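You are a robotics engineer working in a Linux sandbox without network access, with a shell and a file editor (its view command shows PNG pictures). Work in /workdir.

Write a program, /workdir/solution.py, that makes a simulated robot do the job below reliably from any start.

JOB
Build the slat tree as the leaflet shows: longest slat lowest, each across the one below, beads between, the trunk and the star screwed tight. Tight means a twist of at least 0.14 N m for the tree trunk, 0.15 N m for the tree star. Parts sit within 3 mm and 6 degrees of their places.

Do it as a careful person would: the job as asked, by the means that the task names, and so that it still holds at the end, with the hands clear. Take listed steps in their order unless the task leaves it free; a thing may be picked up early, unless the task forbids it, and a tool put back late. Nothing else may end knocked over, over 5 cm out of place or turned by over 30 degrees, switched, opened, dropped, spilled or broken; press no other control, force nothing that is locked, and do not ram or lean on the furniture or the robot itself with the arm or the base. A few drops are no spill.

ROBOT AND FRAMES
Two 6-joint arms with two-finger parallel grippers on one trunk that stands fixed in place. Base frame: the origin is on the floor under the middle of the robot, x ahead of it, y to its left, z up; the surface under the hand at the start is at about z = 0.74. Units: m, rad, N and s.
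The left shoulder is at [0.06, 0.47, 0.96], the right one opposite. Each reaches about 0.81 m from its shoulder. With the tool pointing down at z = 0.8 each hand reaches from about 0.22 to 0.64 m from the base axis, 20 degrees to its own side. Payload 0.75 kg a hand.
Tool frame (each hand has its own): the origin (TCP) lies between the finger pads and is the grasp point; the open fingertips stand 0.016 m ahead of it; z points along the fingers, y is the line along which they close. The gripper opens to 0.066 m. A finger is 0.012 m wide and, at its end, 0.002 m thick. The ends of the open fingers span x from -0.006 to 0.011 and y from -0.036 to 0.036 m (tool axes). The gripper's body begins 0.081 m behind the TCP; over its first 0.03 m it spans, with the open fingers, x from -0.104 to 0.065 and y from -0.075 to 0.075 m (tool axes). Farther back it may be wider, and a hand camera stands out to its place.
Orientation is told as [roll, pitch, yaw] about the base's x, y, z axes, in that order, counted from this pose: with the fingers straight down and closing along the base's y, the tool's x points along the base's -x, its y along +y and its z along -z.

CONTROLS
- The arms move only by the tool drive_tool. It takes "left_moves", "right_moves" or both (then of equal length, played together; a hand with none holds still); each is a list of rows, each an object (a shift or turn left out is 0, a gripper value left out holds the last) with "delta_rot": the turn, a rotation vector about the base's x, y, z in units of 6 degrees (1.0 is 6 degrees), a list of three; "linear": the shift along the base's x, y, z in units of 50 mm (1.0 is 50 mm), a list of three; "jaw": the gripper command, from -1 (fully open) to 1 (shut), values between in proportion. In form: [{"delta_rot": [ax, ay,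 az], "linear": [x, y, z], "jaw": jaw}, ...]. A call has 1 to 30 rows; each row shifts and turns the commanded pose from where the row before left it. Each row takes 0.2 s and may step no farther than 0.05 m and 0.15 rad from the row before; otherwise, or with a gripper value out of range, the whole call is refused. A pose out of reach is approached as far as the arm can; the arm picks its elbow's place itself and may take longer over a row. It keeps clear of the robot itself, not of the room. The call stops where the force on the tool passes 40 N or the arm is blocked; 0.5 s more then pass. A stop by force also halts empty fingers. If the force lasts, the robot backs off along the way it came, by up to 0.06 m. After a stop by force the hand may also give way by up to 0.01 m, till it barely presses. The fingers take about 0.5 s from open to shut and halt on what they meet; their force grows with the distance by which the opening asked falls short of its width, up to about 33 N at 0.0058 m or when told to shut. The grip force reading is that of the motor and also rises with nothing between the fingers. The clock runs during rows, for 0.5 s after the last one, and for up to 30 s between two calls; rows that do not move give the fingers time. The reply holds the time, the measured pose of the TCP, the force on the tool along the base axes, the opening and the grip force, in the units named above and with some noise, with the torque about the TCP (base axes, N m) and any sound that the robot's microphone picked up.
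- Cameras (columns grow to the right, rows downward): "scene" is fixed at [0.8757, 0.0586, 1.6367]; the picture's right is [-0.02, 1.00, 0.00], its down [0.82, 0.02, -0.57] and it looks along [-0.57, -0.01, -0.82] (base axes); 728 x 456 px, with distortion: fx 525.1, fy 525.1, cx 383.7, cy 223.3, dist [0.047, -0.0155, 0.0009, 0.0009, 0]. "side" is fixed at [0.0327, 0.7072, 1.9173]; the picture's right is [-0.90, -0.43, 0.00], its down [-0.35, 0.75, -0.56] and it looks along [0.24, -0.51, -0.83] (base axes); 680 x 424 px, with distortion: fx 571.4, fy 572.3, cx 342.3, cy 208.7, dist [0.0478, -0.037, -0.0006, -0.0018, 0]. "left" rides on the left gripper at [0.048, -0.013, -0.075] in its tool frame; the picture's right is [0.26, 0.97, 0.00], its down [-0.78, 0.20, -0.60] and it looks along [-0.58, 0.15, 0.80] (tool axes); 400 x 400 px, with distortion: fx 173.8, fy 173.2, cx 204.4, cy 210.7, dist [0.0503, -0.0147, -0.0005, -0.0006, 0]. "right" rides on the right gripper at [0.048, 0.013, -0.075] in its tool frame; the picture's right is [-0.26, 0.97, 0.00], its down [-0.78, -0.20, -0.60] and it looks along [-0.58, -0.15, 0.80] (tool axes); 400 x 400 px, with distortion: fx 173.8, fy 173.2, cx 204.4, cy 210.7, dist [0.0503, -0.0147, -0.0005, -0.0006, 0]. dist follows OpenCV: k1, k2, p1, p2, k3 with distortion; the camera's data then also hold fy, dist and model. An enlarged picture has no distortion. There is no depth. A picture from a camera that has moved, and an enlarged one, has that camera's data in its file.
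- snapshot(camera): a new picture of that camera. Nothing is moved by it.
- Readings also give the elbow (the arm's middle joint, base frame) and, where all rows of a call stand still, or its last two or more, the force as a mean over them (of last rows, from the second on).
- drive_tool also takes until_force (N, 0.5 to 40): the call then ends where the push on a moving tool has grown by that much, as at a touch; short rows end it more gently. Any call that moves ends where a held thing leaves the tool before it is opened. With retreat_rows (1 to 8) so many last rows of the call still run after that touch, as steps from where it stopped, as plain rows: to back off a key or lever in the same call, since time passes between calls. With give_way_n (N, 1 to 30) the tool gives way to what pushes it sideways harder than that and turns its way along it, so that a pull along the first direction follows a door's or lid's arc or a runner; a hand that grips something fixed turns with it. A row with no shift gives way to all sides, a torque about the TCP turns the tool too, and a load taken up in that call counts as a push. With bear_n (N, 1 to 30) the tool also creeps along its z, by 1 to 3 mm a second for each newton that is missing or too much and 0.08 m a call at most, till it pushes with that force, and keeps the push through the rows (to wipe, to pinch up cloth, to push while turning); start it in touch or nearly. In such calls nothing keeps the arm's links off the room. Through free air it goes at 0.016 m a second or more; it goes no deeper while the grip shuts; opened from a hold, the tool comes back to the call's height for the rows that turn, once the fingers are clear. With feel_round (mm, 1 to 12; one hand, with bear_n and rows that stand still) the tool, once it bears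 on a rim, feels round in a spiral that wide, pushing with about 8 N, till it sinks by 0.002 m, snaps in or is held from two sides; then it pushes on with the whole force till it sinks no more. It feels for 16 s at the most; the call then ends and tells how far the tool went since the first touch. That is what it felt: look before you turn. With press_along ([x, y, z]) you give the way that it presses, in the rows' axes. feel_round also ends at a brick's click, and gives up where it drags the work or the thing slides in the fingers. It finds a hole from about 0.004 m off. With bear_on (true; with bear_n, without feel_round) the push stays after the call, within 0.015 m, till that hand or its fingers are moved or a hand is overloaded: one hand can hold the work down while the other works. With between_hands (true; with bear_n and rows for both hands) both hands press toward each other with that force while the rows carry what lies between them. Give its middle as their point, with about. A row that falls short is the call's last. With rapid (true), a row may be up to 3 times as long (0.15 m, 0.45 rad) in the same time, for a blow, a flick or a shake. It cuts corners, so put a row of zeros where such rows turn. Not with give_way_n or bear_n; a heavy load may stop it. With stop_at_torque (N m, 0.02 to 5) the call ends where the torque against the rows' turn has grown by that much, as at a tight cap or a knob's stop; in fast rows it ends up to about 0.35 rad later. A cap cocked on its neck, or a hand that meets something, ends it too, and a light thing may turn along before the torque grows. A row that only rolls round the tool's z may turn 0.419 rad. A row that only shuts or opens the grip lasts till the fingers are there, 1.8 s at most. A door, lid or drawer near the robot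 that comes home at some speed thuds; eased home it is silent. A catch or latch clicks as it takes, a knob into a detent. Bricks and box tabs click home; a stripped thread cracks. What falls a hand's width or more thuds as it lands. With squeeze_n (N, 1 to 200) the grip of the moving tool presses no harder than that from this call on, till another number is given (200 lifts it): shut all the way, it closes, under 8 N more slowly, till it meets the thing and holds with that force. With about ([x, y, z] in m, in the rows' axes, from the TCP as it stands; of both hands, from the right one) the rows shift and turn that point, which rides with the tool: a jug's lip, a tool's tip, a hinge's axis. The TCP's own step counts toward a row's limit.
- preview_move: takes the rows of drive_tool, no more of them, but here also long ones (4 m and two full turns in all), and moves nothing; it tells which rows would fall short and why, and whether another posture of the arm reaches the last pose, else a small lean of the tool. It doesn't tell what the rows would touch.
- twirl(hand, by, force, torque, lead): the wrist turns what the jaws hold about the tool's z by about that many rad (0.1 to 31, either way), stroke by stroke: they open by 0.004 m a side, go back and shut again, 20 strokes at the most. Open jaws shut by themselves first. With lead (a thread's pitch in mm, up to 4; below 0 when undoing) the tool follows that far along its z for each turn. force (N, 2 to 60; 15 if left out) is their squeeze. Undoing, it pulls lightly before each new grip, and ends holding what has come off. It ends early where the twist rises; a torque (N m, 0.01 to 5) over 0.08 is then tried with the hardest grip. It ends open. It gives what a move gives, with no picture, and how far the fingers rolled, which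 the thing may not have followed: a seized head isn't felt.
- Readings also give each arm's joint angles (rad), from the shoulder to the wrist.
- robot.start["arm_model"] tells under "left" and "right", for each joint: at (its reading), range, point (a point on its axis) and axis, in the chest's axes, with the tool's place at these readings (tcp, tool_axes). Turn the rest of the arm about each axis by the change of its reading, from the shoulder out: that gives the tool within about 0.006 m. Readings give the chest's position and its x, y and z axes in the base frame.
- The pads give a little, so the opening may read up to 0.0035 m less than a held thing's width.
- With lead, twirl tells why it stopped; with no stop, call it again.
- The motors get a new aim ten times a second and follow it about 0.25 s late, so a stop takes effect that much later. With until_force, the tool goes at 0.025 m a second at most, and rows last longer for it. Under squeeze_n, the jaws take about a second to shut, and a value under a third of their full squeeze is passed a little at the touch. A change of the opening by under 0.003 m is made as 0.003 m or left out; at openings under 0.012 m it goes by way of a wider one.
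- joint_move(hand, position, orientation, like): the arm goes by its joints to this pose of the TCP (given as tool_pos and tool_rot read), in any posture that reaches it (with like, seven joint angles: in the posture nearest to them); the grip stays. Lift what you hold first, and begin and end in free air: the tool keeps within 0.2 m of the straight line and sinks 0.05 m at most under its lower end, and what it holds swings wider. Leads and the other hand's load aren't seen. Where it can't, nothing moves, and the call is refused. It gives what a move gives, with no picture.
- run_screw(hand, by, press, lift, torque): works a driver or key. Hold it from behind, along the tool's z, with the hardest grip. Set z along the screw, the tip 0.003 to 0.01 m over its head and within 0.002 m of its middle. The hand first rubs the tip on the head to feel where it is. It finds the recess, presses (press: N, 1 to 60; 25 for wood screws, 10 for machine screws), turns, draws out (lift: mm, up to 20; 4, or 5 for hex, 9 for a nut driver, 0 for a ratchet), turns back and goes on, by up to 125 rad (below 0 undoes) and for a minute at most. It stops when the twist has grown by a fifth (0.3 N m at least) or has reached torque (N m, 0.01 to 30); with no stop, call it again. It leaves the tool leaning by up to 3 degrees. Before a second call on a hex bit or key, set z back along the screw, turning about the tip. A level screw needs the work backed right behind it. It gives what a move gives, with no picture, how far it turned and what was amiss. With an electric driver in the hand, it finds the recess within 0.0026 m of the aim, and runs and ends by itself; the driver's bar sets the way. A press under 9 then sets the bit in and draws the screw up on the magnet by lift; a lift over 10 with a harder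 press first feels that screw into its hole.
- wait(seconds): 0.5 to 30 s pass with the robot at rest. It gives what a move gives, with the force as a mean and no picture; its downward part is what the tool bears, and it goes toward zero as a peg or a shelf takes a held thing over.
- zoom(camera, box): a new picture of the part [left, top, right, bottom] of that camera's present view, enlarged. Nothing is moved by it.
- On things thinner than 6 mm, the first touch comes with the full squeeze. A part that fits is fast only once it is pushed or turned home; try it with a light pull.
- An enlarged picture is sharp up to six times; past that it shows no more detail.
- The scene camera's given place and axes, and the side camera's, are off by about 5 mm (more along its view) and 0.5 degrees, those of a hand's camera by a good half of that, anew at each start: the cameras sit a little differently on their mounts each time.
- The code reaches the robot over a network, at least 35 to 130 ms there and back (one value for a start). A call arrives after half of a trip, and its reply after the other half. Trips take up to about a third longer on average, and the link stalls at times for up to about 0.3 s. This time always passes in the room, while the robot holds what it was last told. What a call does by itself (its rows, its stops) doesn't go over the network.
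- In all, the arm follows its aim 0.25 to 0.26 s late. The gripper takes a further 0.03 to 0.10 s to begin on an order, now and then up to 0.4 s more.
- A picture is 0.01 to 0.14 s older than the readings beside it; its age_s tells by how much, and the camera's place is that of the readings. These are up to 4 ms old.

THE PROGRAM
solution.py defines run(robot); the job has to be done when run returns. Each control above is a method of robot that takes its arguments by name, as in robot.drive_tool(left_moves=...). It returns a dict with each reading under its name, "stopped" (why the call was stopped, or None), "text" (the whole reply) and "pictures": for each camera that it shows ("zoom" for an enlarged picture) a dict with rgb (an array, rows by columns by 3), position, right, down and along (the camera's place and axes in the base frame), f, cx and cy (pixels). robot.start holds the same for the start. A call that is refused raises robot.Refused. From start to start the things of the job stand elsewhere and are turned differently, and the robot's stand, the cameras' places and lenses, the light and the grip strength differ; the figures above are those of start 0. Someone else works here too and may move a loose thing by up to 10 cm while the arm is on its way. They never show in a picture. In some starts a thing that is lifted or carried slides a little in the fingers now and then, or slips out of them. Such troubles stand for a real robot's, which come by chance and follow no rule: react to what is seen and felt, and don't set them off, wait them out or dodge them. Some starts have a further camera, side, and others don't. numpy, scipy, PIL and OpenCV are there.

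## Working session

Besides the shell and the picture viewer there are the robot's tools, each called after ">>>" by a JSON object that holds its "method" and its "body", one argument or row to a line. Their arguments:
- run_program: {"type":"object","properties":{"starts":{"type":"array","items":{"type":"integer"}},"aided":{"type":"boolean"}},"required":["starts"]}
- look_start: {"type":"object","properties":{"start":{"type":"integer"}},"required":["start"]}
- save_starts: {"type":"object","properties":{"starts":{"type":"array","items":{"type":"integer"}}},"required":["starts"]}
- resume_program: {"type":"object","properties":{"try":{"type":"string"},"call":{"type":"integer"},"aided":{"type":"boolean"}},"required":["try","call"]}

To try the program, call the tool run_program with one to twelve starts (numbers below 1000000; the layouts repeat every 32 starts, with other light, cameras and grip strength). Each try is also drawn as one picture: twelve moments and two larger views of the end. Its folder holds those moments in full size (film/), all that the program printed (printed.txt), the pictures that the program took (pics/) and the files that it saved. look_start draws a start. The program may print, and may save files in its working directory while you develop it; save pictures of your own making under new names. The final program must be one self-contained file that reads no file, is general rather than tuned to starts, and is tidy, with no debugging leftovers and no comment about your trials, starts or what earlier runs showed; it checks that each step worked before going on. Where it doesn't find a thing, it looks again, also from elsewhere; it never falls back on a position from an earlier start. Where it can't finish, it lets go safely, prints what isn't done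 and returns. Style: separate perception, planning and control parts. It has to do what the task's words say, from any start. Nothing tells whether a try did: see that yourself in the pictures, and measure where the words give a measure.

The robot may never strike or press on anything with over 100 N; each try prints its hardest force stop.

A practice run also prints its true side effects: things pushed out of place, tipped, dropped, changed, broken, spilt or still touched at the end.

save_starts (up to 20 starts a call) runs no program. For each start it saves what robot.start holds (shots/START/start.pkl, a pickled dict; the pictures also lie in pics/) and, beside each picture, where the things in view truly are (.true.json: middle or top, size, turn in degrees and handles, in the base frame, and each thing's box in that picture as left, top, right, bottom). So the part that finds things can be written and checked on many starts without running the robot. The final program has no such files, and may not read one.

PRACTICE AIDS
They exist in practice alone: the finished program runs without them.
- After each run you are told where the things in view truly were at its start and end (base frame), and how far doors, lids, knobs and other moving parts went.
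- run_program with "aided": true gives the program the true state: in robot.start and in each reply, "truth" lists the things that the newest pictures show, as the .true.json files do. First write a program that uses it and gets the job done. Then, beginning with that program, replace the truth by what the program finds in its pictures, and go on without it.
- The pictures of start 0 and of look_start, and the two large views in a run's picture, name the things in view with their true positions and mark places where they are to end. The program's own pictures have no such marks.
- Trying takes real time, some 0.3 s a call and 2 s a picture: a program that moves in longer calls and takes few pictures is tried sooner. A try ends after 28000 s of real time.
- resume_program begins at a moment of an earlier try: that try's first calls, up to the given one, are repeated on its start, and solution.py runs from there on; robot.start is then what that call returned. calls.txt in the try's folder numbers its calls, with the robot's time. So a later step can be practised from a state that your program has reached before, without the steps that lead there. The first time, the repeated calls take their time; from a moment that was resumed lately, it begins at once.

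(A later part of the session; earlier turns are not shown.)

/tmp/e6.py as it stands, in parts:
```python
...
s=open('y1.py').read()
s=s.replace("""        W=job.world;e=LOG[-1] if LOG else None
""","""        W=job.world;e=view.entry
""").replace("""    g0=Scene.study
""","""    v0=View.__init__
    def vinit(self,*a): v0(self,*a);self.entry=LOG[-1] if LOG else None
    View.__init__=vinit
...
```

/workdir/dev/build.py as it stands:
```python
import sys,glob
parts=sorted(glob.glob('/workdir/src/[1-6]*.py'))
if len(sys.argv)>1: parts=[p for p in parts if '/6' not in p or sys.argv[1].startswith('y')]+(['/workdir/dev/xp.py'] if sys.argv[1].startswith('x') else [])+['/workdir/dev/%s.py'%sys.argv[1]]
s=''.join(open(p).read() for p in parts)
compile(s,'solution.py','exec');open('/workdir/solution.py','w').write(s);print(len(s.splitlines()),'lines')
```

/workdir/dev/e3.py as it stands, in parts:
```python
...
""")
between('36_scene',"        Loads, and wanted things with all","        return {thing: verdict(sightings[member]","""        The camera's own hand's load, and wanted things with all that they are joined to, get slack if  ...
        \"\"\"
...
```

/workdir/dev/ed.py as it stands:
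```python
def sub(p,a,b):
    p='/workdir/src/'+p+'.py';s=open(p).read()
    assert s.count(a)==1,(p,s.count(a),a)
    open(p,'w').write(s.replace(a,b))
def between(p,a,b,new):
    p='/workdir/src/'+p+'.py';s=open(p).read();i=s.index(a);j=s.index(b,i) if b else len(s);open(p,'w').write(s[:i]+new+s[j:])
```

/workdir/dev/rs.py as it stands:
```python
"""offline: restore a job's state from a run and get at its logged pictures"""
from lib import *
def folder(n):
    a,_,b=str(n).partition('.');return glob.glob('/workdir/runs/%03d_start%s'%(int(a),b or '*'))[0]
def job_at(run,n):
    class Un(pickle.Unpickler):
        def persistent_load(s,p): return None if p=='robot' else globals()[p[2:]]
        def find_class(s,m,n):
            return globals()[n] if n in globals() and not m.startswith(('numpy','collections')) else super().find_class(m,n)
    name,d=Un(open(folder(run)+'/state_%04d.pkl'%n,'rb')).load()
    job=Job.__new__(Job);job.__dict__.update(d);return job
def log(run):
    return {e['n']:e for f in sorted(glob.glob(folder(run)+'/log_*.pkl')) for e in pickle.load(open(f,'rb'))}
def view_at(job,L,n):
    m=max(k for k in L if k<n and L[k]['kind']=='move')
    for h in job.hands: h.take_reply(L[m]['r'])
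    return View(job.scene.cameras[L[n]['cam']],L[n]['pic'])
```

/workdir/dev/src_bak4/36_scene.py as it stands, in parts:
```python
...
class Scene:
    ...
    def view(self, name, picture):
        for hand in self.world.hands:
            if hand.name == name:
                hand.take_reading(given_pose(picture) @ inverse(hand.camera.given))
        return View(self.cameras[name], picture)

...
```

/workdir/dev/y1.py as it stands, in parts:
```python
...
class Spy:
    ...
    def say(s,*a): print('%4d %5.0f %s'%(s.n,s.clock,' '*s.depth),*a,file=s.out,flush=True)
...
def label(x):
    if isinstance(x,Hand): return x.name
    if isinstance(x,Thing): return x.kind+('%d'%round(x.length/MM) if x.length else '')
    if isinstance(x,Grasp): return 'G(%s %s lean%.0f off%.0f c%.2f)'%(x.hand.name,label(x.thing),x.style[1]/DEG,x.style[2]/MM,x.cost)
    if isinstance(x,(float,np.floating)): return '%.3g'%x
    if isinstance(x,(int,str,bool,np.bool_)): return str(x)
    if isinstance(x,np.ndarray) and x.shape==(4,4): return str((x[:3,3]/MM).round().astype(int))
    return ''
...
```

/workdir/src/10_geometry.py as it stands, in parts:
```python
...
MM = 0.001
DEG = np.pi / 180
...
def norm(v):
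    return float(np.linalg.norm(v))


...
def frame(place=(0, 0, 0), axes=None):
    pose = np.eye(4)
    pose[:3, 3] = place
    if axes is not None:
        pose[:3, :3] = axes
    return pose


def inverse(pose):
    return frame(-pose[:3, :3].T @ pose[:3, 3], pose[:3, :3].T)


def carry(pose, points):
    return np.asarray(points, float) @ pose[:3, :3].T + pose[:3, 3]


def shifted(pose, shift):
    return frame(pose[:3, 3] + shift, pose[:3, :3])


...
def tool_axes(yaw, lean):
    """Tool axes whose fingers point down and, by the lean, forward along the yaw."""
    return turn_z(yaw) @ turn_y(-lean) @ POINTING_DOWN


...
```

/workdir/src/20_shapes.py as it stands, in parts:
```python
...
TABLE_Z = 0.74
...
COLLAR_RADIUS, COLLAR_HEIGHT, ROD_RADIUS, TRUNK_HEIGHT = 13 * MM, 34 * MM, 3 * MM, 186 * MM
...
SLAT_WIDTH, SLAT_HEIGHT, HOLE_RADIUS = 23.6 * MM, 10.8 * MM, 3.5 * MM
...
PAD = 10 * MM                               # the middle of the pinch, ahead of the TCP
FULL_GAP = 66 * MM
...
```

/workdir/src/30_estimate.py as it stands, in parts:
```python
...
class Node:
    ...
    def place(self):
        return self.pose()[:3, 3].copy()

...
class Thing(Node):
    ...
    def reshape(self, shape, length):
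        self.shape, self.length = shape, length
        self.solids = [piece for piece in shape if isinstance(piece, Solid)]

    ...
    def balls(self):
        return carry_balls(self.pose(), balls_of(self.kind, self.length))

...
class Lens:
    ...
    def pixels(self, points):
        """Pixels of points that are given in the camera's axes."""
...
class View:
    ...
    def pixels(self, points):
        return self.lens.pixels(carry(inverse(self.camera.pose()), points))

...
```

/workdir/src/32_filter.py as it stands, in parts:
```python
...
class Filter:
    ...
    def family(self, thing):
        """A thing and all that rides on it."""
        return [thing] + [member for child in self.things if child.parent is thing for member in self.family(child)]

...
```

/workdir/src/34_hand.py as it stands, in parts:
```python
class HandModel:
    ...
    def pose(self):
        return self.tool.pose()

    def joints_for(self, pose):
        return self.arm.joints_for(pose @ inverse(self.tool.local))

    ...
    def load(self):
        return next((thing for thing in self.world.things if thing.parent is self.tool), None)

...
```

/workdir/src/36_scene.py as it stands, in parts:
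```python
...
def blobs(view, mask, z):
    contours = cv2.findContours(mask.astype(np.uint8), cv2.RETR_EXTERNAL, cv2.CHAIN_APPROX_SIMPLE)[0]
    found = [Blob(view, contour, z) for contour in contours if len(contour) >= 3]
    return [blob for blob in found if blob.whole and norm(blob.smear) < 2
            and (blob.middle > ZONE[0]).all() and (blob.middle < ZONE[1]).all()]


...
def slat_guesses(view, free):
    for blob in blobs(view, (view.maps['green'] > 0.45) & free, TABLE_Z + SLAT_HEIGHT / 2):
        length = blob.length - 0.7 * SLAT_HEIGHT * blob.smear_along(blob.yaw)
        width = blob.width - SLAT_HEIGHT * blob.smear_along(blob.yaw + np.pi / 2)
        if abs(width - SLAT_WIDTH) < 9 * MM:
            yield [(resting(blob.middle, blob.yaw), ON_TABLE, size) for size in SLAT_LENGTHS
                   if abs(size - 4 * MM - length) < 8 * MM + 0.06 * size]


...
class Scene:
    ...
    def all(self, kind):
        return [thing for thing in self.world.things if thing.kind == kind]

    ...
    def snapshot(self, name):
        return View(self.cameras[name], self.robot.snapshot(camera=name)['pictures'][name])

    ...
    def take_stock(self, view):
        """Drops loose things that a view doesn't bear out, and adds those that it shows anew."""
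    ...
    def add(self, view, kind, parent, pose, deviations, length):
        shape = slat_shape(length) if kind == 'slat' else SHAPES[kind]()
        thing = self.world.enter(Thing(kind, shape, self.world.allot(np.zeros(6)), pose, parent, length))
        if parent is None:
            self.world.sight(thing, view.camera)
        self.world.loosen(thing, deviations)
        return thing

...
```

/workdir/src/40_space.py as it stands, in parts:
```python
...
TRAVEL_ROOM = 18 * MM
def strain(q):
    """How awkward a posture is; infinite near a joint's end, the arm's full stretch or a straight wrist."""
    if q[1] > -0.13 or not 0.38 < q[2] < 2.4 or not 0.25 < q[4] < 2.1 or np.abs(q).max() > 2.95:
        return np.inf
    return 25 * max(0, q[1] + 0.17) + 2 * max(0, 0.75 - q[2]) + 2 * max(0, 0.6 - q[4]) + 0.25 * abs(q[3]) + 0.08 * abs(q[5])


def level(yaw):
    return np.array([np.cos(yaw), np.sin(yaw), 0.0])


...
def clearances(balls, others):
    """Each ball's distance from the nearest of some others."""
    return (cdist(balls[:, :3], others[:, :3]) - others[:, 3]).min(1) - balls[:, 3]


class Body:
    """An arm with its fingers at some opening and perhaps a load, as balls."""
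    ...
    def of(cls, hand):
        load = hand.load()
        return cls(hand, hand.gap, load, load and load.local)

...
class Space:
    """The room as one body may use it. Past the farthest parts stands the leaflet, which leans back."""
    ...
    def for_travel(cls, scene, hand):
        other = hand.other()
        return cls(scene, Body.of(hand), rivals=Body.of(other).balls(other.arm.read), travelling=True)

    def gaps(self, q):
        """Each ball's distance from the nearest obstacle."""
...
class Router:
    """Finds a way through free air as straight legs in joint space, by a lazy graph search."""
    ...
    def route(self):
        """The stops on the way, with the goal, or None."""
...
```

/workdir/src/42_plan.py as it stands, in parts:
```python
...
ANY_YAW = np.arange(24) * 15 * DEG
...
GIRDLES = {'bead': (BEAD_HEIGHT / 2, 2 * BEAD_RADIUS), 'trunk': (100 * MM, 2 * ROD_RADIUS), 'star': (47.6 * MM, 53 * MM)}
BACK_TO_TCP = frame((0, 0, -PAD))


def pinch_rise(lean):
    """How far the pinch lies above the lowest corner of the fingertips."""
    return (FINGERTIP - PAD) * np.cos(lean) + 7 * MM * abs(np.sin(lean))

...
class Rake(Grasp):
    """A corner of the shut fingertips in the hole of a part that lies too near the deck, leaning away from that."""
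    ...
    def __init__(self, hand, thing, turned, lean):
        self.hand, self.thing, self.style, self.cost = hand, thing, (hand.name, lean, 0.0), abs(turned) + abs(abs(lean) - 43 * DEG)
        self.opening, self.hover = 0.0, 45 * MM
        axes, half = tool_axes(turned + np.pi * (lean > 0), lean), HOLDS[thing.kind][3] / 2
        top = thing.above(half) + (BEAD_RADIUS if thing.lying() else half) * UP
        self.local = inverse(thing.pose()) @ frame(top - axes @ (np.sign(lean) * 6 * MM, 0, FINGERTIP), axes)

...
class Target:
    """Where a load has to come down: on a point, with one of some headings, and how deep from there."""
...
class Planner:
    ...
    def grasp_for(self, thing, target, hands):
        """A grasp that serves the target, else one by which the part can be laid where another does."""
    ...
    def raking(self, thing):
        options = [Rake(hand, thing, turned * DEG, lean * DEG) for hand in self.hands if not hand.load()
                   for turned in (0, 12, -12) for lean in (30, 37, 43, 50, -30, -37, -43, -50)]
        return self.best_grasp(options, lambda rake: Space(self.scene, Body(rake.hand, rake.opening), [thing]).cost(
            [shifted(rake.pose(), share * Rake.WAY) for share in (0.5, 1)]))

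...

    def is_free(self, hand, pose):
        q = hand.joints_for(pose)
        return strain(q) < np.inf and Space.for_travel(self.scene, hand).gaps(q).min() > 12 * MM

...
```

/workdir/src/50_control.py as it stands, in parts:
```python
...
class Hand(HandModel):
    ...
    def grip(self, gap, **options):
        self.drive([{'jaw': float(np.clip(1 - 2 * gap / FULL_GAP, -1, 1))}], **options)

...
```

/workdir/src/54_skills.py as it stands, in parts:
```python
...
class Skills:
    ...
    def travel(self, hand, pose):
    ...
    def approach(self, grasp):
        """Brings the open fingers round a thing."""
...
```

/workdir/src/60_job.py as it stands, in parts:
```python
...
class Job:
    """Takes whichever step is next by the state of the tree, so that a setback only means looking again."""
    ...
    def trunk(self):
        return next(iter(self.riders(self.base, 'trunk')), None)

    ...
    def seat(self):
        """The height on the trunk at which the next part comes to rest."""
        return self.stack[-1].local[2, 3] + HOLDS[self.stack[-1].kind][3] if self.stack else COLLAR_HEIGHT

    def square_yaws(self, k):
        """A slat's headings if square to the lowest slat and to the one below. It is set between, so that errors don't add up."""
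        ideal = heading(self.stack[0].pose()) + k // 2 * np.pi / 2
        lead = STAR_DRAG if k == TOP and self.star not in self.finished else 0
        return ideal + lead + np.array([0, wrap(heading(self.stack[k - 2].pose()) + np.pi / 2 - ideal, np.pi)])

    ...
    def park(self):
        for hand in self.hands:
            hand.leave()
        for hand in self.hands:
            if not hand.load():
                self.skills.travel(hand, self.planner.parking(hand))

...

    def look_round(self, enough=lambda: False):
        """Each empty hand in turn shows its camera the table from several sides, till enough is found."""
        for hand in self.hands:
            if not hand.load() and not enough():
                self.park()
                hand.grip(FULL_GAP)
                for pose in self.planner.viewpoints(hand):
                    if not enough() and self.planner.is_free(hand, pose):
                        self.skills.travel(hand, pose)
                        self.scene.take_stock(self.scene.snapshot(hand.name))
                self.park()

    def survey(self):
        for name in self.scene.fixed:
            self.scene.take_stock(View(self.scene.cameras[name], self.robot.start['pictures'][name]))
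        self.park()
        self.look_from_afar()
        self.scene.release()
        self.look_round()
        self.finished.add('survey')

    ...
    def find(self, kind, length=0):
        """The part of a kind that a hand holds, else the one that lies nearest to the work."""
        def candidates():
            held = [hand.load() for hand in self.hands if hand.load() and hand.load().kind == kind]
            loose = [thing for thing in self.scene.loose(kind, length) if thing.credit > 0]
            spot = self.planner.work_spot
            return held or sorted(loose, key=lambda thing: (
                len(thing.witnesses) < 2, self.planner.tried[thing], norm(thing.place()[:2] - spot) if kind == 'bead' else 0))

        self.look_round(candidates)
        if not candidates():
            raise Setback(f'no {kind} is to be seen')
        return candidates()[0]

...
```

```bash
cd /workdir/dev; cat > dr2.py <<'EOF'
from rs import *
for r,n in (('46.258',434),('43.226',519)):
    job=job_at(r,n);h=job.left;L=log(r)
    print(r,L[n]['r']['text'][:900]);print(L[n]['args'])
    for dx in (0,0.008,0.016):
        q=h.joints_for(shifted(h.pose(),(dx,0,0)));B=Body(h,0).balls(q)
        for t in job.world.things:
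            if t.parent in [x.tool for x in job.hands]: continue
            c=clearances(B,t.balls());k=c.argmin()
            if c[k]<0.02: print(dx,t.kind,t.length,np.round(t.place()*1000),'gap %.1f'%(c[k]*1000),k,len(B),np.round(B[k]*1000))
        k=(B[:-20,2]-B[:-20,3]).argmin();print('lowest',k,np.round(B[k]*1000))
        o=Body.of(job.right).balls(job.right.arm.read);print('other arm',clearances(B,o).min(),np.round(job.right.pose()[:3,3]*1000))
EOF
python dr2.py; grep -n "def body_balls" -B3 -A14 ../src/34_hand.py; grep -n "BALLS" ../src/[23]*.py
```

```text
46.258 clock: 679.3
left_tool_pos: [0.2454, 0.147, 0.7627]
left_tool_rot: [-0.003, 0.777, 0.047]
left_contact_force: [1.4, -1.3, 0.2]
left_ft_torque: [0.06, 0.05, -0.06]
left_finger_gap: 0.0
left_finger_force: 0.0
left_joint angles: [0.77, 0.787, 0.0, 1.63, 0.553, 1.353, 0.517]
left_elbow: [0.243, 0.293, 1.1299]
right_tool_pos: [0.3049, -0.2793, 0.9607]
right_tool_rot: [0.006, -0.229, 1.434]
right_contact_force: [3.7, 1.2, 1.4]
right_ft_torque: [-0.13, 0.14, 0.04]
right_finger_gap: 0.038
right_finger_force: 0.0
right_joint angles: [0.546, -0.19, 0.0, 2.14, 0.206, 1.061, -0.977]
right_elbow: [0.0611, -0.4691, 1.2661]
left joints allow a turn about the tool's z of: [3.491, -2.443]
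chest position: [-0.0002, -0.0, 0.9601]
chest axes: [[1.0, 0.0, 0.0], [0.0, 1.0, 0.0], [0.0, 0.0, 1.0]]
stops so far: 1, the hardest at 40 N
stopped in row 3 (left hand): the force on the tool passed its limit at 40 N (
{'left_moves': [{'linear': [0.04285714285714286, 0.0, 0.0], 'delta_rot': [0.0, 0.0, 0.0]}, {'linear': [0.04285714285714286, 0.0, 0.0], 'delta_rot': [0.0, 0.0, 0.0]}, {'linear': [0.04285714285714286, 0.0, 0.0], 'delta_rot': [0.0, 0.0, 0.0]}, {'linear': [0.04285714285714286, 0.0, 0.0], 'delta_rot': [0.0, 0.0, 0.0]}, {'linear': [0.04285714285714286, 0.0, 0.0], 'delta_rot': [0.0, 0.0, 0.0]}, {'linear': [0.04285714285714286, 0.0, 0.0], 'delta_rot': [0.0, 0.0, 0.0]}, {'linear': [0.04285714285714286, 0.0, 0.0], 'delta_rot': [0.0, 0.0, 0.0]}, {'linear': [0.0, 0.0, 0.0]}, {'linear': [0.0, 0.0, 0.0]}]}
0 slat 0.065 [397. 107. 740.] gap 9.8 31 63 [378. 140. 783.  29.]
0 slat 0.09 [330. 215. 740.] gap 14.2 32 63 [378. 160. 783.  29.]
lowest 31 [378. 140. 783.  29.]
other arm 0.34816368246463525 [ 306. -279.  962.]
0.008 slat 0.065 [397. 107. 740.] gap 5.6 31 63 [386. 140. 783.  29.]
0.008 slat 0.115 [420. 241. 740.] gap 18.3 32 63 [386. 160. 783.  29.]
0.008 slat 0.09 [330. 215. 740.] gap 19.1 32 63 [386. 160. 783.  29.]
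lowest 31 [386. 140. 783.  29.]
other arm 0.34943035487570173 [ 306. -279.  962.]
0.016 slat 0.065 [397. 107. 740.] gap 2.4 31 63 [394. 140. 783.  29.]
0.016 slat 0.115 [420. 241. 740.] gap 14.8 32 63 [394. 160. 783.  29.]
lowest 31 [394. 140. 783.  29.]
other arm 0.3499670902979732 [ 306. -279.  962.]
43.226 clock: 825.3
left_tool_pos: [0.2539, 0.1474, 0.7627]
left_tool_rot: [-0.014, 0.773, 0.035]
left_contact_force: [2.1, -1.2, 1.5]
left_ft_torque: [0.0, -0.07, 0.02]
left_finger_gap: 0.0033
left_finger_force: 0.0
left_joint angles: [0.757, 0.798, 0.0, 1.604, 0.545, 1.367, 0.51]
left_elbow: [0.246, 0.294, 1.1271]
right_tool_pos: [0.3017, -0.2772, 0.9614]
right_tool_rot: [0.005, -0.232, 1.433]
right_contact_force: [2.3, 0.9, -0.1]
right_ft_torque: [0.02, 0.07, -0.03]
right_finger_gap: 0.038
right_finger_force: 0.0
right_joint angles: [0.557, -0.197, 0.0, 2.143, 0.208, 1.059, -0.967]
right_elbow: [0.0588, -0.47, 1.2659]
left joints allow a turn about the tool's z of: [3.491, -2.443]
chest position: [0.0, -0.0, 0.96]
chest axes: [[1.0, 0.0, 0.0], [0.0, 1.0, 0.0], [0.0, 0.0, 1.0]]
stops so far: 1, the hardest at 40 N
stopped in row 7 (left hand): the force on the tool passed its limit at 40 N (t
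{'left_moves': [{'linear': [0.04285714285714286, 0.0, 0.0], 'delta_rot': [0.0, 0.0, 0.0]}, {'linear': [0.04285714285714286, 0.0, 0.0], 'delta_rot': [0.0, 0.0, 0.0]}, {'linear': [0.04285714285714286, 0.0, 0.0], 'delta_rot': [0.0, 0.0, 0.0]}, {'linear': [0.04285714285714286, 0.0, 0.0], 'delta_rot': [0.0, 0.0, 0.0]}, {'linear': [0.04285714285714286, 0.0, 0.0], 'delta_rot': [0.0, 0.0, 0.0]}, {'linear': [0.04285714285714286, 0.0, 0.0], 'delta_rot': [0.0, 0.0, 0.0]}, {'linear': [0.04285714285714286, 0.0, 0.0], 'delta_rot': [0.0, 0.0, 0.0]}, {'linear': [0.0, 0.0, 0.0]}, {'linear': [0.0, 0.0, 0.0]}]}
0 slat 0.115 [420. 243. 740.] gap 18.5 32 63 [387. 162. 784.  29.]
0 slat 0.065 [398. 107. 740.] gap 6.4 31 63 [387. 142. 784.  29.]
0 slat 0.09 [331. 218. 740.] gap 19.8 32 63 [387. 162. 784.  29.]
lowest 31 [387. 142. 784.  29.]
other arm 0.34894233477490066 [ 303. -276.  963.]
0.008 slat 0.115 [420. 243. 740.] gap 15.0 32 63 [395. 162. 784.  29.]
0.008 slat 0.065 [398. 107. 740.] gap 3.4 31 63 [395. 142. 784.  29.]
lowest 31 [395. 142. 784.  29.]
other arm 0.35004512872125176 [ 303. -276.  963.]
0.016 slat 0.115 [420. 243. 740.] gap 12.6 32 63 [403. 162. 784.  29.]
0.016 slat 0.065 [398. 107. 740.] gap 1.7 31 63 [403. 142. 784.  29.]
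lowest 31 [403. 142. 784.  29.]
other arm 0.3504542134535463 [ 303. -276.  963.]
37-        self.world.covariance[:, columns] *= kept
38-        self.world.loosen(self.tool, self.PLAY * np.sqrt(1 - kept ** 2))
39-
40:    def body_balls(self, q):
41-        """Balls (x, y, z, radius) that fill the arm and the hand without its fingers."""
42-        elbow, wrist, _, _ = self.chain.links(q)
43-        share = np.linspace(0, 1, 7)[:, None]
44-        links = np.vstack([self.chain.shoulder + share * (elbow - self.chain.shoulder), elbow + share * (wrist - elbow)])
45-        return np.vstack([np.c_[links, np.full(len(links), 45 * MM)], carry_balls(self.arm.true_pose(q), PALM_BALLS)])
46-
47-    def pose(self):
48-        return self.tool.pose()
49-
50-    def joints_for(self, pose):
51-        return self.arm.joints_for(pose @ inverse(self.tool.local))
52-
53-    def azimuth(self, point):
54-        return float(np.arctan2(point[1] - self.chain.shoulder[1], point[0] - self.chain.shoulder[0]))
../src/20_shapes.py:146:PALM_BALLS = MM * np.array(
../src/20_shapes.py:152:FINGER_BALLS = MM * np.array([(side * x, y, z, radius) for x, y, z, radius in (
../src/34_hand.py:45:        return np.vstack([np.c_[links, np.full(len(links), 45 * MM)], carry_balls(self.arm.true_pose(q), PALM_BALLS)])
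```

```bash
cd /workdir/dev; cat > dr3.py <<'EOF'
from rs import *
job=job_at('46.258',434);s=[t for t in job.world.things if abs(t.length-.14)<1e-3][0];p=s.local.copy();print(s.place())
k=len(job.stack)
target=Target(job.tip,job.square_yaws(k).mean()+ANY_YAW[::12],TRUNK_HEIGHT-job.seat(),job.world.family(job.base))
for x in np.arange(.19,.26,.005):
    s.local=shifted(p,(x-p[0,3],0,0));g=job.planner.grasp_for(s,target,job.hands)
    print('%.3f'%x,g and (g.style,round(g.cost,2)))
EOF
python dr3.py
```

```text
[0.19 0.16 0.74]
0.190 None
0.195 None
0.200 None
0.205 None
0.210 None
0.215 None
0.220 None
0.225 None
0.230 (('left', np.float64(0.4363323129985824), np.float64(0.0)), np.float64(2.1))
0.235 (('left', np.float64(0.2617993877991494), np.float64(-0.02)), np.float64(2.26))
0.240 (('left', np.float64(0.2617993877991494), np.float64(-0.02)), np.float64(1.94))
0.245 (('left', np.float64(0.4363323129985824), np.float64(0.0)), np.float64(1.79))
0.250 (('left', np.float64(0.2617993877991494), np.float64(-0.02)), np.float64(1.52))
0.255 (('left', np.float64(0.4363323129985824), np.float64(0.0)), np.float64(1.37))
0.260 (('left', np.float64(0.4363323129985824), np.float64(0.0)), np.float64(0.95))
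```

```bash
cd /workdir/dev; cat > dr4.py <<'EOF'
from rs import *
job=job_at('46.258',434);s=[t for t in job.world.things if abs(t.length-.14)<1e-3][0];h=job.left
sp=Space(job.scene,Body(h,0.0),[s])
for turned in (0,12,-12,24,-24):
  for lean in (30,33,37,40,43,50,-30,-33,-37,-40,-43,-50):
    r=Rake(h,s,turned*DEG,lean*DEG)
    g=lambda P:min(sp.gaps(h.joints_for(p)).min() for p in P)/MM
    a,b=g(r.approach()),g([shifted(r.pose(),k*Rake.WAY) for k in(.25,.5,.75,1)])
    if a>-4: print(turned,lean,'approach %.1f way %.1f'%(a,b),'strain %.2f'%strain(h.joints_for(r.pose())))
EOF
python dr4.py; sed -n 140,160p ../src/20_shapes.py
```

```text
0 30 approach 3.1 way 16.7 strain 0.33
0 33 approach 4.5 way 16.9 strain 0.34
0 37 approach 6.3 way 17.5 strain 0.35
0 40 approach 7.7 way 17.9 strain 0.36
0 43 approach 7.7 way 18.4 strain 0.36
0 50 approach 7.8 way 8.6 strain 0.37
0 -30 approach 3.1 way 6.5 strain 0.18
0 -33 approach 4.4 way 12.4 strain 0.18
0 -37 approach 5.0 way 17.4 strain 0.19
0 -40 approach 7.3 way 17.8 strain 0.19
0 -43 approach 7.7 way 12.7 strain 0.19
0 -50 approach -1.9 way -4.7 strain 0.20
12 30 approach 2.3 way 16.7 strain 0.35
12 33 approach 3.7 way 16.8 strain 0.36
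12 37 approach 5.5 way 17.4 strain 0.37
12 40 approach 6.8 way 17.8 strain 0.38
12 43 approach 7.7 way 18.3 strain 0.39
12 50 approach 7.8 way 8.6 strain 0.40
12 -30 approach 2.2 way 5.4 strain 0.21
12 -33 approach 3.6 way 9.6 strain 0.22
12 -37 approach 5.0 way 17.3 strain 0.22
12 -40 approach 4.3 way 17.7 strain 0.23
12 -43 approach 7.7 way 12.7 strain 0.23
-12 30 approach 2.3 way 16.7 strain 0.32
-12 33 approach 3.6 way 16.8 strain 0.32
-12 37 approach 5.4 way 17.4 strain 0.33
-12 40 approach 6.8 way 17.8 strain 0.34
-12 43 approach 7.7 way 18.3 strain 0.34
-12 50 approach 7.8 way 18.7 strain 0.35
-12 -30 approach 2.2 way 5.4 strain 0.15
-12 -33 approach 3.6 way 9.6 strain 0.15
-12 -37 approach 5.0 way 17.3 strain 0.16
-12 -40 approach 4.3 way 17.8 strain 0.16
-12 -43 approach 7.7 way 12.7 strain 0.16
-12 -50 approach 7.7 way -4.6 strain 0.17
24 30 approach -3.0 way 15.8 strain 0.37
24 33 approach 2.1 way 17.1 strain 0.39
24 37 approach 4.4 way 17.6 strain 0.40
24 40 approach 5.7 way 18.0 strain 0.41
24 43 approach 6.9 way 18.4 strain 0.42
24 50 approach 7.8 way 8.6 strain 0.44
24 -30 approach -3.1 way 5.4 strain 0.25
24 -33 approach 2.0 way 6.8 strain 0.25
24 -37 approach 4.3 way 14.0 strain 0.26
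24 -40 approach 4.3 way 17.9 strain 0.26
24 -43 approach 5.9 way 12.7 strain 0.26
-24 30 approach -3.0 way 15.8 strain 0.30
-24 33 approach 2.1 way 17.0 strain 0.31
-24 37 approach 4.4 way 17.5 strain 0.31
-24 40 approach 5.6 way 18.0 strain 0.32
-24 43 approach 6.9 way 18.4 strain 0.32
-24 50 approach 7.8 way 18.8 strain 0.33
-24 -30 approach -3.0 way 5.4 strain 0.12
-24 -33 approach 2.1 way 6.9 strain 0.12
-24 -37 approach 4.4 way 14.0 strain 0.13
-24 -40 approach 4.2 way 18.0 strain 0.13
-24 -43 approach 5.9 way 12.7 strain 0.13
-24 -50 approach 7.7 way -4.6 strain 0.14
    return [Solid(corners[:3].reshape(-1, 3), None), Solid(corners[2:].reshape(-1, 3), None)]


DECK = box((-300, -700, 778), (181, 700, 841))    # the robot's own platform, in the base frame

# Balls (x, y, z, radius) in tool axes: the finger rail, the wrist, the bracket and the camera.
PALM_BALLS = MM * np.array(
    [(x, y, -96, 17) for x in (-15, 15) for y in (-60, -36, -12, 12, 36, 60)]
    + [(0, 0, z, 32) for z in (-125, -150, -175, -200)]
    + [(-45, 0, -125, 20), (-80, -10, -110, 25), (-80, 10, -110, 25), (53, -13, -80, 13), (53, 13, -80, 13)], float)

# Balls that fill a finger, from its tip on, with its pad on the plane y = 0.
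FINGER_BALLS = MM * np.array([(side * x, y, z, radius) for x, y, z, radius in (
    (4, 1, 13, 3), (5, 2, 5, 4), (7, 4, -7, 5), (9, 7, -21, 7), (11, 11, -37, 9), (17, 17, -55, 13), (17, 17, -72, 13))
    for side in (-1, 1)], float)


def balls_of(kind, length):
    """Balls that roughly fill a part, the one at its middle first."""
    if kind == 'slat':
        ends = length / 2 / MM - 11
```

```bash
cd /workdir/dev; cat > cov1.py <<'EOF'
from rs import *
job=job_at('46.258',467);L=log('46.258');rng=np.random.default_rng(0)
masks={}
for h,n in ((job.left,452),(job.right,462)):
    v=view_at(job,L,n);m=np.zeros(v.rgb.shape[:2],np.uint8)
    for f in h.fingers:
        for s in f.solids:
            seen=carry(inverse(v.camera.pose())@f.pose(),s.coarse);seen[:,2]=np.maximum(seen[:,2],.004)
            cv2.fillConvexPoly(m,cv2.convexHull(np.clip(v.lens.pixels(seen),-3000,3000).round().astype(np.int32)),1)
    masks[h]=(m,v.lens,inverse(h.pose())@v.camera.pose());print(m.mean())
job=job_at('46.258',467)
def shows(h,pose,P):
    m,lens,c=masks[next(k for k in masks if k.name==h.name)];cam=pose@c
    s=carry(inverse(cam),P.reshape(-1,3));ok=s[:,2]>.05;px=lens.pixels(np.where(ok[:,None],s,1));ok&=lens.shows(px,4)
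    ij=np.clip(px,0,399).astype(int);ok&=m[ij[:,1],ij[:,0]]==0
    ray=P.reshape(-1,3)-cam[:3,3];ok&=np.linalg.norm(ray[:,:2],axis=1)<-1.3*ray[:,2]
    return ok.reshape(P.shape[:-1]).all(-1)
xs,ys=np.arange(.2,.72,.05),np.arange(-.38,.39,.063)
P=np.array([[[[np.r_[x,y,TABLE_Z]+t*level(a) for t in np.linspace(-.08,.08,7)] for a in np.arange(4)*np.pi/4] for y in ys] for x in xs])
def report(f):
    n=0
    for h in job.hands:
        for p in f(h):
            ok=job.planner.is_free(h,p);print(h.name[0],int(ok),end=' ')
            if ok: n=n+shows(h,p,P)
    print();print(n.min(-1))
report(job.planner.viewpoints)
def extra(h):
    return [frame((x,y*h.side,1.02),tool_axes(-yaw*h.side*DEG,0)) for x,y,yaw in ((.24,.27,0),(.22,.15,50),(.24,.02,10),(.25,.0,100),(.38,-.02,30),(.46,.12,10),(.46,.12,120),(.47,.3,0),(.4,.3,-70),(.36,.3,130))]
report(extra)
EOF
python cov1.py
```

```text
0.2686625
0.2578125
l 1 l 1 l 1 l 1 r 1 r 1 r 1 r 0 
[[1 1 0 0 0 0 0 0 0 0 0 1 1]
 [1 1 1 0 0 2 1 1 1 0 1 1 0]
 [1 1 1 1 1 1 1 2 1 0 1 1 1]
 [2 2 2 2 1 1 1 1 1 1 2 2 2]
 [1 2 2 2 1 1 1 1 1 2 2 2 1]
 [1 2 2 2 1 1 2 1 1 2 2 2 1]
 [0 1 1 1 2 1 2 2 0 1 1 1 0]
 [0 1 1 0 0 1 2 1 0 0 0 1 1]
 [0 0 0 0 0 0 1 0 0 0 0 0 0]
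 [0 0 0 0 0 0 0 0 0 0 0 0 0]
 [0 0 0 0 0 0 0 0 0 0 0 0 0]]
l 1 l 1 l 1 l 0 l 0 l 1 l 1 l 1 l 1 l 1 r 1 r 1 r 1 r 1 r 0 r 1 r 1 r 1 r 1 r 1 
[[3 2 2 3 4 4 3 5 4 5 3 3 3]
 [3 3 4 5 6 5 5 6 6 7 5 4 3]
 [3 5 5 5 5 6 6 6 6 6 6 5 3]
 [2 5 4 5 5 6 6 5 4 4 4 5 2]
 [2 5 5 5 5 6 7 6 4 5 4 4 2]
 [3 6 5 4 4 7 9 8 4 4 4 5 3]
 [3 5 5 4 5 5 7 6 6 4 4 4 3]
 [3 4 4 3 4 6 5 6 5 3 4 3 3]
 [1 2 2 2 2 4 4 3 2 1 2 1 1]
 [1 1 1 1 2 2 2 2 1 0 1 1 1]
 [1 1 0 1 1 3 2 2 2 1 0 1 1]]
```

```bash
cd /workdir; sed -n 1,88p src/54_skills.py; grep -n "SETBACK" -B14 -A6 runs/046_start252/trace.txt | cut -c1-170
```

```text
# ======================================================================================
# Control, 2: skills, each guided and checked by the cameras
# ======================================================================================

IN_HAND = np.r_[np.array([1.0, 0.5, 1.0]) * MM, np.array([0.7, 2.0, 0.7]) * DEG]
HOLDING_DOWN = 24 * MM, -0.3
SQUEEZES = {'bead': 14}     # N; out of a hard grip a round bead would shoot far
TIGHT = 0.25        # N m as read, which leaves room for the wrist's friction
AMPLE = 0.42        # N m as read at the trunk's collar, where the whole arm's friction adds to it


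class Skills:
    def __init__(self, scene, planner):
        self.scene, self.world, self.planner = scene, scene.world, planner

    def travel(self, hand, pose):
        hand.leave()
        goal = hand.joints_for(pose)
        if np.abs(goal - hand.arm.read).max() > 0.03:
            routes = (Router(self.scene, hand, goal, room).route() for room in (TRAVEL_ROOM, 12 * MM, 7 * MM))
            stops = next(filter(None, routes), None)
            if stops is None:
                raise Setback(f'the {hand.name} hand has no free way')
            hand.swing(stops)

    def make_way(self, body, poses, point):
        """Sends the other hand out of the way of a body's poses, to where it sees the point; a loaded one only at need."""
        hand, other = body.hand, body.hand.other()
        if not other.way_out:
            hand.leave()
            rivals = np.vstack([body.balls(q) for q in [hand.arm.read] + [hand.joints_for(pose) for pose in poses]])
            if not other.load() or clearances(Body.of(other).balls(other.arm.read), rivals).min() < 30 * MM:
                self.travel(other, self.planner.standby(other, point, rivals))

    def sight(self, hand, thing, point, radius=30 * MM):
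        """Makes sure that a thing is where it is thought to be, by the hand's own camera if that can see it."""
        view = self.scene.snapshot(hand.name)
        verdicts = [self.scene.measure([view], thing)[thing]]
        if radius or verdicts[0] < 1:
            verdicts.append(self.scene.measure([self.scene.close_up(hand.name, point(), radius or 50 * MM)], thing)[thing])
        for name in [hand.other().name] + self.scene.fixed:
            if max(verdicts) < 1 and (min(verdicts) == 0 or thing.parent or len(self.world.family(thing)) > 1):
                verdicts.append(self.scene.watch([name], point(), max(radius, 0.6 * thing.length, 60 * MM), thing)[thing])
        if max(verdicts) < 1:
            thing.credit = 0
            self.scene.take_stock(view)
            raise Setback(f'the {thing.kind} is not where it was')

    def approach(self, grasp):
        """Brings the open fingers round a thing."""
        hand, thing = grasp.hand, grasp.thing
        hand.leave()
        hand.grip(grasp.opening)
        self.travel(hand, grasp.pose(grasp.hover))
        self.sight(hand, thing, lambda: carry(grasp.pose(), (0, 0, PAD)), 30 * MM * (thing.kind in ('base', 'trunk') or thing.lying()))
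        hand.way_out, hand.opening = [grasp.pose(grasp.hover)], grasp.opening
        hand.slide(grasp.pose(max(grasp.hover - 15 * MM, 20 * MM)), grasp.pose(20 * MM), step=6 * MM)
        self.sight(hand, thing, lambda: carry(grasp.pose(), (0, 0, PAD)), 0)
        for rise in (10 * MM, 4 * MM, 0):
            hand.sink(grasp.pose(rise))

    def pick(self, grasp):
        hand, thing = grasp.hand, grasp.thing
        self.approach(grasp)
        if not hand.holds(grasp.width, SQUEEZES.get(thing.kind, 200)):
            raise Setback(f'the fingers missed the {thing.kind}')
        error = hand.miss(grasp.pose(), (0, 0, PAD)) @ hand.pose()[:3, :3] * (1, 0, 1)
        self.world.reset(thing, shifted(grasp.grip, error), hand.tool, IN_HAND)
        self.world.loosen(thing, np.array([0, 0, 0, 0.4, 0, 0.25]) * grasp.roll)      # the pads may hold it by its edges
        lifts = [shifted(hand.pose(), rise * MM * UP) for rise in (45, 30, 18)]
        space = Space(self.scene, Body.of(hand))
        hand.way_out = [next((pose for pose in lifts if space.gaps(hand.joints_for(pose)).min() > 12 * MM),
                             lifts[-1 if thing.kind == 'slat' else 0])]
        hand.leave()
        self.check_load(hand)

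    def check_load(self, hand):
        """Looks how a lifted part sits in the fingers, and lifts it by as much as it has slid down."""
        load = hand.load()
        height = load.place()[2]
        if load.kind == 'trunk':
            self.scene.trace_rod([hand.other().name] + self.scene.fixed, load)
        self.sight(hand, load, load.place, max(25 * MM, load.length / 4, HOLDS[load.kind][3] / 2))
        if load.place()[2] < height - 7 * MM:
            hand.slide(shifted(hand.pose(), (height - load.place()[2] + 5 * MM) * UP))

307- 374   614   . ri 0.6mm 0.1deg ho9 ba8 sl9 sl9 sl9 sl9 sl6 sl9 be9 be9 be9 be9 ST3 tr9 0.5s
308- 374   614  add_layer
309- 374   614   pick G(right slat140 lean0 off0 c0.00)
310- 378   626    . ri 0.7mm 0.2deg ba9 sl9 sl8 sl9 tr9 0.2s
311- 380   628    . ri 0.2mm 0.1deg ba6 sl9 sl7 sl9 0.2s
312- 384   634    holds (True, 0.0226)
313- 386   636    . ri 0.3mm 0.1deg ba7 sl9 sl7 sl9 0.2s
314- 387   636    . riz 0.0mm 0.0deg SL3 SL5 0.3s
315- 387   636      again ri sl9!(29)
316- 387   636      REFIT slat140 1.5mm 0.5deg
317- 387   636      again ri sl9!(25)
318- 387   636      again ri sl9!(28)
319- 387   636    = ('gap 22.6', 'in hand', '[ 1.1 -0.3 -1.4]', '[ 0.6 -1.4 -0.5]')
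320- 387   636   thread right trunk 0.005
321: 387   636    SETBACK the right hand has no free way
322- 387   636  recover 1
323- 387   636   put_aside right
324- 390   653   look_again
325- 392   658    locate_tree
326- 394   658     . scz 0.6mm 0.0deg ho9 ba8 sl9 sl9 sl9 sl9 sl9 sl9 be8 be9 be6 be9 st9 tr9 0.3s
327- 394   658     . siz 0.4mm 0.0deg ho9 sl8 sl9 sl9 sl9 be9 st9 0.2s
```

```bash
cd /workdir/dev; grep -n "is_free\|viewpoints\|look_round" ../src/*.py y1.py; cat > e.py <<'EOF'
from ed import *
between('42_plan','    def is_free(self, hand, pose):',None,'''    def route(self, hand, pose):
        """The stops on a way through free air, with as much room as is to be had; or None."""
        routes = (Router(self.scene, hand, hand.joints_for(pose), room).route() for room in (TRAVEL_ROOM, 12 * MM, 7 * MM))
        return next(filter(None, routes), None)

    def viewpoints(self, hand, tour):
        """The poses of a tour that the hand can get to, each from where it then is."""
        for x, y, z, yaw in tour:
            pose = frame((x, y * hand.side, z), tool_axes(-yaw * hand.side * DEG, 0))
            q = hand.joints_for(pose)
            if strain(q) < np.inf and Space.for_travel(self.scene, hand).gaps(q).min() > 12 * MM and self.route(hand, pose):
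                yield pose
''')
sub('42_plan','''BACK_TO_TCP = frame((0, 0, -PAD))
''','''BACK_TO_TCP = frame((0, 0, -PAD))
# Viewpoints of the left hand (x, y, z, turn). The short tour tells the arm's errors apart; the long one leaves nothing unseen.
SHORT_TOUR = [(0.33, 0.25, 1.0, -50), (0.36, 0.3, 0.93, 0), (0.35, 0.13, 0.98, 50), (0.3, 0.1, 0.9, 115)]
LONG_TOUR = [(x, y, 1.02, yaw) for x, y, yaw in ((0.22, 0.15, 50), (0.25, 0, 100), (0.24, 0.02, 10), (0.24, 0.27, 0), (0.4, 0.3, -70),
                                                 (0.47, 0.3, 0), (0.46, 0.12, 10), (0.38, -0.02, 30), (0.46, 0.12, 120), (0.36, 0.3, 130))]
''')
sub('42_plan','''abs(turned) + abs(abs(lean) - 43 * DEG)''','''abs(turned) + abs(abs(lean) - 39 * DEG)''')
sub('42_plan','''for lean in (30, 37, 43, 50, -30, -37, -43, -50)]''','''for lean in (30, 39, 48, -30, -39, -48)]''')
sub('54_skills','''        goal = hand.joints_for(pose)
        if np.abs(goal - hand.arm.read).max() > 0.03:
            routes = (Router(self.scene, hand, goal, room).route() for room in (TRAVEL_ROOM, 12 * MM, 7 * MM))
            stops = next(filter(None, routes), None)
''','''        if np.abs(hand.joints_for(pose) - hand.arm.read).max() > 0.03:
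            stops = self.planner.route(hand, pose)
''')
between('60_job','    def look_round(self','    def survey(self):','''    def look_round(self, tour, enough=lambda: False):
        """Each empty hand in turn shows its camera the table from several sides, till enough is found."""
        for hand in self.hands:
            if not hand.load() and not enough():
                self.park()
                hand.grip(FULL_GAP)
                for pose in self.planner.viewpoints(hand, tour):
                    self.skills.travel(hand, pose)
                    self.scene.take_stock(self.scene.snapshot(hand.name))
                    if enough():
                        break
                self.park()

''')
sub('60_job','''        self.look_round()
''','''        self.look_round(SHORT_TOUR)
''')
sub('60_job','''        self.look_round(candidates)
''','''        for tour in (SHORT_TOUR, LONG_TOUR):
            self.look_round(tour, candidates)
''')
sub('36_scene','''    for blob in blobs(view, (view.maps['green'] > 0.45) & free, TABLE_Z + SLAT_HEIGHT / 2):
''','''    """Pieces of green are joined across a known thing that may hide what is between, such as the trunk."""
    green = (view.maps['green'] > 0.45) & free
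    joined = cv2.morphologyEx(green.astype(np.uint8), cv2.MORPH_CLOSE, cv2.getStructuringElement(cv2.MORPH_ELLIPSE, (25, 25))) > 0
    for blob in blobs(view, green | (joined & ~free), TABLE_Z + SLAT_HEIGHT / 2):
''')
EOF
python e.py; cat sv2.py; cat > fd1.py <<'EOF'
from rs import *
L=log('46.258')
for n in (474,475,476,477,478,479):
    job=job_at('46.258',467);v=view_at(job,L,n);job.scene.take_stock(v)
    print(n,L[n]['cam'],[(round(t.length*1000),np.round(t.place()*1000),t.credit) for t in job.scene.all('slat') if t.parent is None])
EOF
python fd1.py
```

```text
../src/42_plan.py:340:    def is_free(self, hand, pose):
../src/42_plan.py:344:    def viewpoints(self, hand):
../src/60_job.py:136:    def look_round(self, enough=lambda: False):
../src/60_job.py:142:                for pose in self.planner.viewpoints(hand):
../src/60_job.py:143:                    if not enough() and self.planner.is_free(hand, pose):
../src/60_job.py:154:        self.look_round()
../src/60_job.py:206:        self.look_round(candidates)
from rs import *
import sys
class R:
    def __init__(s,d):
        s.start=pickle.load(open(d+'/start.pkl','rb'));s.log=pickle.load(open(d+'/log_00.pkl','rb'))
l0=Scene.lengthen;EV=[]
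def lg(s,v,t):
    a=t.length;l0(s,v,t);EV.append('%s:%d%s'%(v.camera.name[:2],a*1000,'->%d'%(t.length*1000) if a!=t.length else ''))
Scene.lengthen=lg
for r in sys.argv[1:]:
 for d in sorted(glob.glob('../runs/%03d_start%s'%(int(r.split('.')[0]),(r+'.*').split('.')[1]))):
    EV.clear();r=R(d);j=Job(r);S=j.scene;n=0
    for name in S.fixed: S.take_stock(View(S.cameras[name],r.start['pictures'][name]))
    for e in r.log:
        if e['tag']!='survey': break
        if e['kind']=='move':
            for h in j.hands: h.take_reply(e['r'])
        else:
            if e['cam'] in('left','right') and not n: n=1;S.release()
            S.take_stock(View(S.cameras[e['cam']],e['pic']))
    T=[t for t in r.start['truth'] if t['name']=='tree slat']
    out=[]
    for s in sorted(S.all('slat'),key=lambda s:s.length):
        t=min(T,key=lambda t:norm((np.array(t['centre'])-s.place())[:2]))
        out.append('%d%s'%(s.length*1000,'' if abs(t['size'][0]-s.length)<.005 else '(WRONG)'))
    print(d[8:],' '.join(out),'beads',len(S.all('bead')),EV,flush=True)
474 scene [(65, array([397., 107., 740.]), 3), (115, array([420., 241., 740.]), 3), (90, array([330., 215., 740.]), 3), (140, array([231., 156., 740.]), 1)]
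475 side [(65, array([397., 107., 740.]), 3), (115, array([420., 241., 740.]), 3), (90, array([330., 215., 740.]), 3)]
476 scene [(65, array([397., 107., 740.]), 3), (115, array([420., 241., 740.]), 3), (90, array([330., 215., 740.]), 3)]
477 scene [(65, array([397., 107., 740.]), 3), (115, array([420., 241., 740.]), 3), (90, array([330., 215., 740.]), 3), (140, array([233., 155., 740.]), 1)]
478 scene [(65, array([397., 107., 740.]), 3), (115, array([420., 241., 740.]), 3), (90, array([330., 215., 740.]), 3)]
479 scene [(65, array([397., 107., 740.]), 3), (115, array([420., 241., 740.]), 3), (90, array([330., 215., 740.]), 3)]
```

```bash
cd /workdir/dev; (timeout 560 python sv2.py 46 > /tmp/sv46.txt &  timeout 560 python sv2.py 45 > /tmp/sv45.txt; wait); cat /tmp/sv46.txt /tmp/sv45.txt | cut -c1-150; sed -n 120,200p y1.py
```

```text
046_start248 65 90 115 140 165 190 beads 5 ['si:140->165']
046_start252 65 90 115 140 165 190 beads 5 []
046_start253 65 90 115 140 165 190 beads 5 []
046_start254 65 90 115 140 165 190 beads 5 []
046_start255 65 90 115 140 165 190 beads 5 []
046_start256 65 90 115 140 165 190 beads 5 []
046_start257 65 90 115 140 165 190 beads 5 []
046_start258 65 90 115 140 165 190 beads 5 []
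046_start259 65 90 115 140 165 190 beads 5 []
046_start260 65 90 115 140 165 190 beads 5 []
046_start261 65 90 115 140 165 190 beads 5 []
046_start262 65 90 115 140 165 190 beads 5 []
045_start237 65 90 115 140 165 190 beads 5 []
045_start242 65 90 115 140 165 190 beads 5 []
045_start243 65 90 115 140 165 190 beads 5 ['sc:190']
045_start244 65 90 115 140 165 190 beads 5 []
045_start245 65 90 115 140 165 190 beads 5 []
045_start246 65 90 115 140 165 190 beads 5 []
045_start247 65 90 115 140 165 190 beads 5 []
045_start248 65 90 115 140 165 190 beads 5 ['si:140->165']
045_start249 65 90 115 140 165 190 beads 5 []
045_start250 65 90 115 140 165 190 beads 5 []
045_start251 65 90 115 140 165 190 beads 5 []
045_start269 65 90 115 140 165 190 beads 5 []
    Scene.refit=refit
    g1=Filter.update
    def update(self,view,things):
        S=g1(self,view,things)
        if 'refit' in(sys._getframe(1).f_code.co_name,sys._getframe(2).f_code.co_name) and any(q.points>=8 for q in S.values()): spy.say('  again',view.camera.name[:2],' '.join('%s%d%s(%d)'%(t.kind[:2].upper() if q.missing else t.kind[:2],min(9,q.share*10),'!'*(q.amiss and not q.missing),q.merit) for t,q in S.items() if q.points>=8))
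        return S
    Filter.update=update
class Pk(pickle.Pickler):
    def persistent_id(s,o):
        if isinstance(o,Spy): return 'robot'
        if isinstance(o,type) and globals().get(o.__name__) is o and o.__module__==__name__: return 'c:'+o.__name__
def restore(spy,run,n):
    class Un(pickle.Unpickler):
        def persistent_load(s,p): return spy if p=='robot' else globals()[p[2:]]
    name,d=Un(open(folder(run)+'/state_%04d.pkl'%n,'rb')).load()
    job=Job.__new__(Job);job.__dict__.update(d);spy.n=n
    return job
def run(robot):
    spy=Spy(robot);t0=time.time()
    try:
        job=restore(spy,*RESUME) if RESUME else Job(spy)
        instrument(spy,job)
        if HOOK: HOOK(job,spy)
        job.run()
    except Halt: print('halted')
    except Exception: print(traceback.format_exc()[-900:])
    finally:
        print('calls',spy.n,'sim %.0f'%spy.clock,'real %.0f'%(time.time()-t0),'cpu %.0f'%time.process_time())
        LOG[:]=[shrink(e) for e in LOG]
        pickle.dump(spy.start,open('start.pkl','wb'))
        for k in range(0,len(LOG),120): pickle.dump(LOG[k:k+120],open('log_%02d.pkl'%(k//120),'wb'))
def shrink(e): return e
```

```bash
cd /workdir/dev; cat > opt.py <<'EOF'
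RESUME=('46.258',393)
def HOOK(job,spy):
    a0=Job.attempt;done=set()
    def attempt(self,name,step):
        if name in('thread bead 3','put the star on') and name not in done:
            done.add(name);a0(self,'tour',lambda:self.look_round(LONG_TOUR));spy.say('TOUR END',[(label(t),t.credit) for t in self.world.things])
        return a0(self,name,step)
    Job.attempt=attempt
EOF
python build.py y1; sed -n 390,396p ../runs/046_start258/calls.txt
```

```text
2929 lines
390 607.4 s drive_tool
391 610.9 s drive_tool
392 611.0 s zoom
393 611.5 s snapshot
394 617.0 s drive_tool
395 617.9 s drive_tool
396 620.5 s drive_tool
```

>>> {"method": "resume_program", "body": {
  "try": "046_start258",
  "call": 393,
  "aided": true
}}

```text
start 258: the program ran to its end; ended at 1551 s after 582 calls; force stops 0; side effects: none; picture: runs/047_start258/film.png
truly, at the start (base frame, m): cast stone base middle [0.414, -0.03, 0.758], turned -77.0 degrees; tree slat middle [0.31, 0.209, 0.745], turned -91.0 degrees; barrel bead middle [0.221, -0.105, 0.747], turned 161.0 degrees; tree slat middle [0.51, 0.198, 0.745], turned -87.0 degrees; barrel bead middle [0.274, -0.142, 0.747], turned -155.0 degrees; tree slat middle [0.19, 0.157, 0.745], turned -92.0 degrees; barrel bead middle [0.373, -0.269, 0.747], turned 34.0 degrees; tree slat middle [0.421, 0.24, 0.745], turned -96.0 degrees; barrel bead middle [0.33, -0.148, 0.747], turned -151.0 degrees; tree slat middle [0.238, 0.198, 0.745], turned -85.0 degrees; barrel bead middle [0.242, -0.227, 0.747], turned -97.0 degrees; tree slat middle [0.398, 0.106, 0.745], turned -120.0 degrees; tree trunk middle [0.446, -0.194, 0.838], turned -160.0 degrees; tree star middle [0.474, -0.269, 0.781], turned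 -70.0 degrees; leaflet middle [0.654, 0.085, 0.873], turned -87.0 degrees; trunk holder middle [0.46, -0.232, 0.748], turned -70.0 degrees
truly, at the end (base frame, m): cast stone base middle [0.337, -0.039, 0.758], turned -70.0 degrees; tree slat middle [0.338, -0.039, 0.805], turned 147.0 degrees; barrel bead middle [0.337, -0.039, 0.921], turned -118.0 degrees; tree slat middle [0.338, -0.039, 0.831], turned -122.0 degrees; barrel bead middle [0.337, -0.039, 0.844], turned -175.0 degrees; tree slat middle [0.337, -0.039, 0.856], turned 148.0 degrees; barrel bead middle [0.337, -0.039, 0.895], turned 48.0 degrees; tree slat middle [0.337, -0.039, 0.882], turned 56.0 degrees; barrel bead middle [0.338, -0.039, 0.818], turned -160.0 degrees; tree slat middle [0.337, -0.039, 0.908], turned 146.0 degrees; barrel bead middle [0.337, -0.039, 0.869], turned -114.0 degrees; tree slat middle [0.337, -0.039, 0.934], turned -126.0 degrees; tree trunk middle [0.337, -0.039, 0.858], turned -4.0 degrees; tree star middle [0.337, -0.039, 0.973], turned -27.0 degrees; ring quarter middle [0.226, -0.435, 0.749], turned -92.0 degrees; ring quarter middle [0.331, -0.435, 0.749], turned -88.0 degrees
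To thread slat 3: the slat was out of reach
The tree is built.
calls 975 sim 1548 real 1583 cpu 102
```

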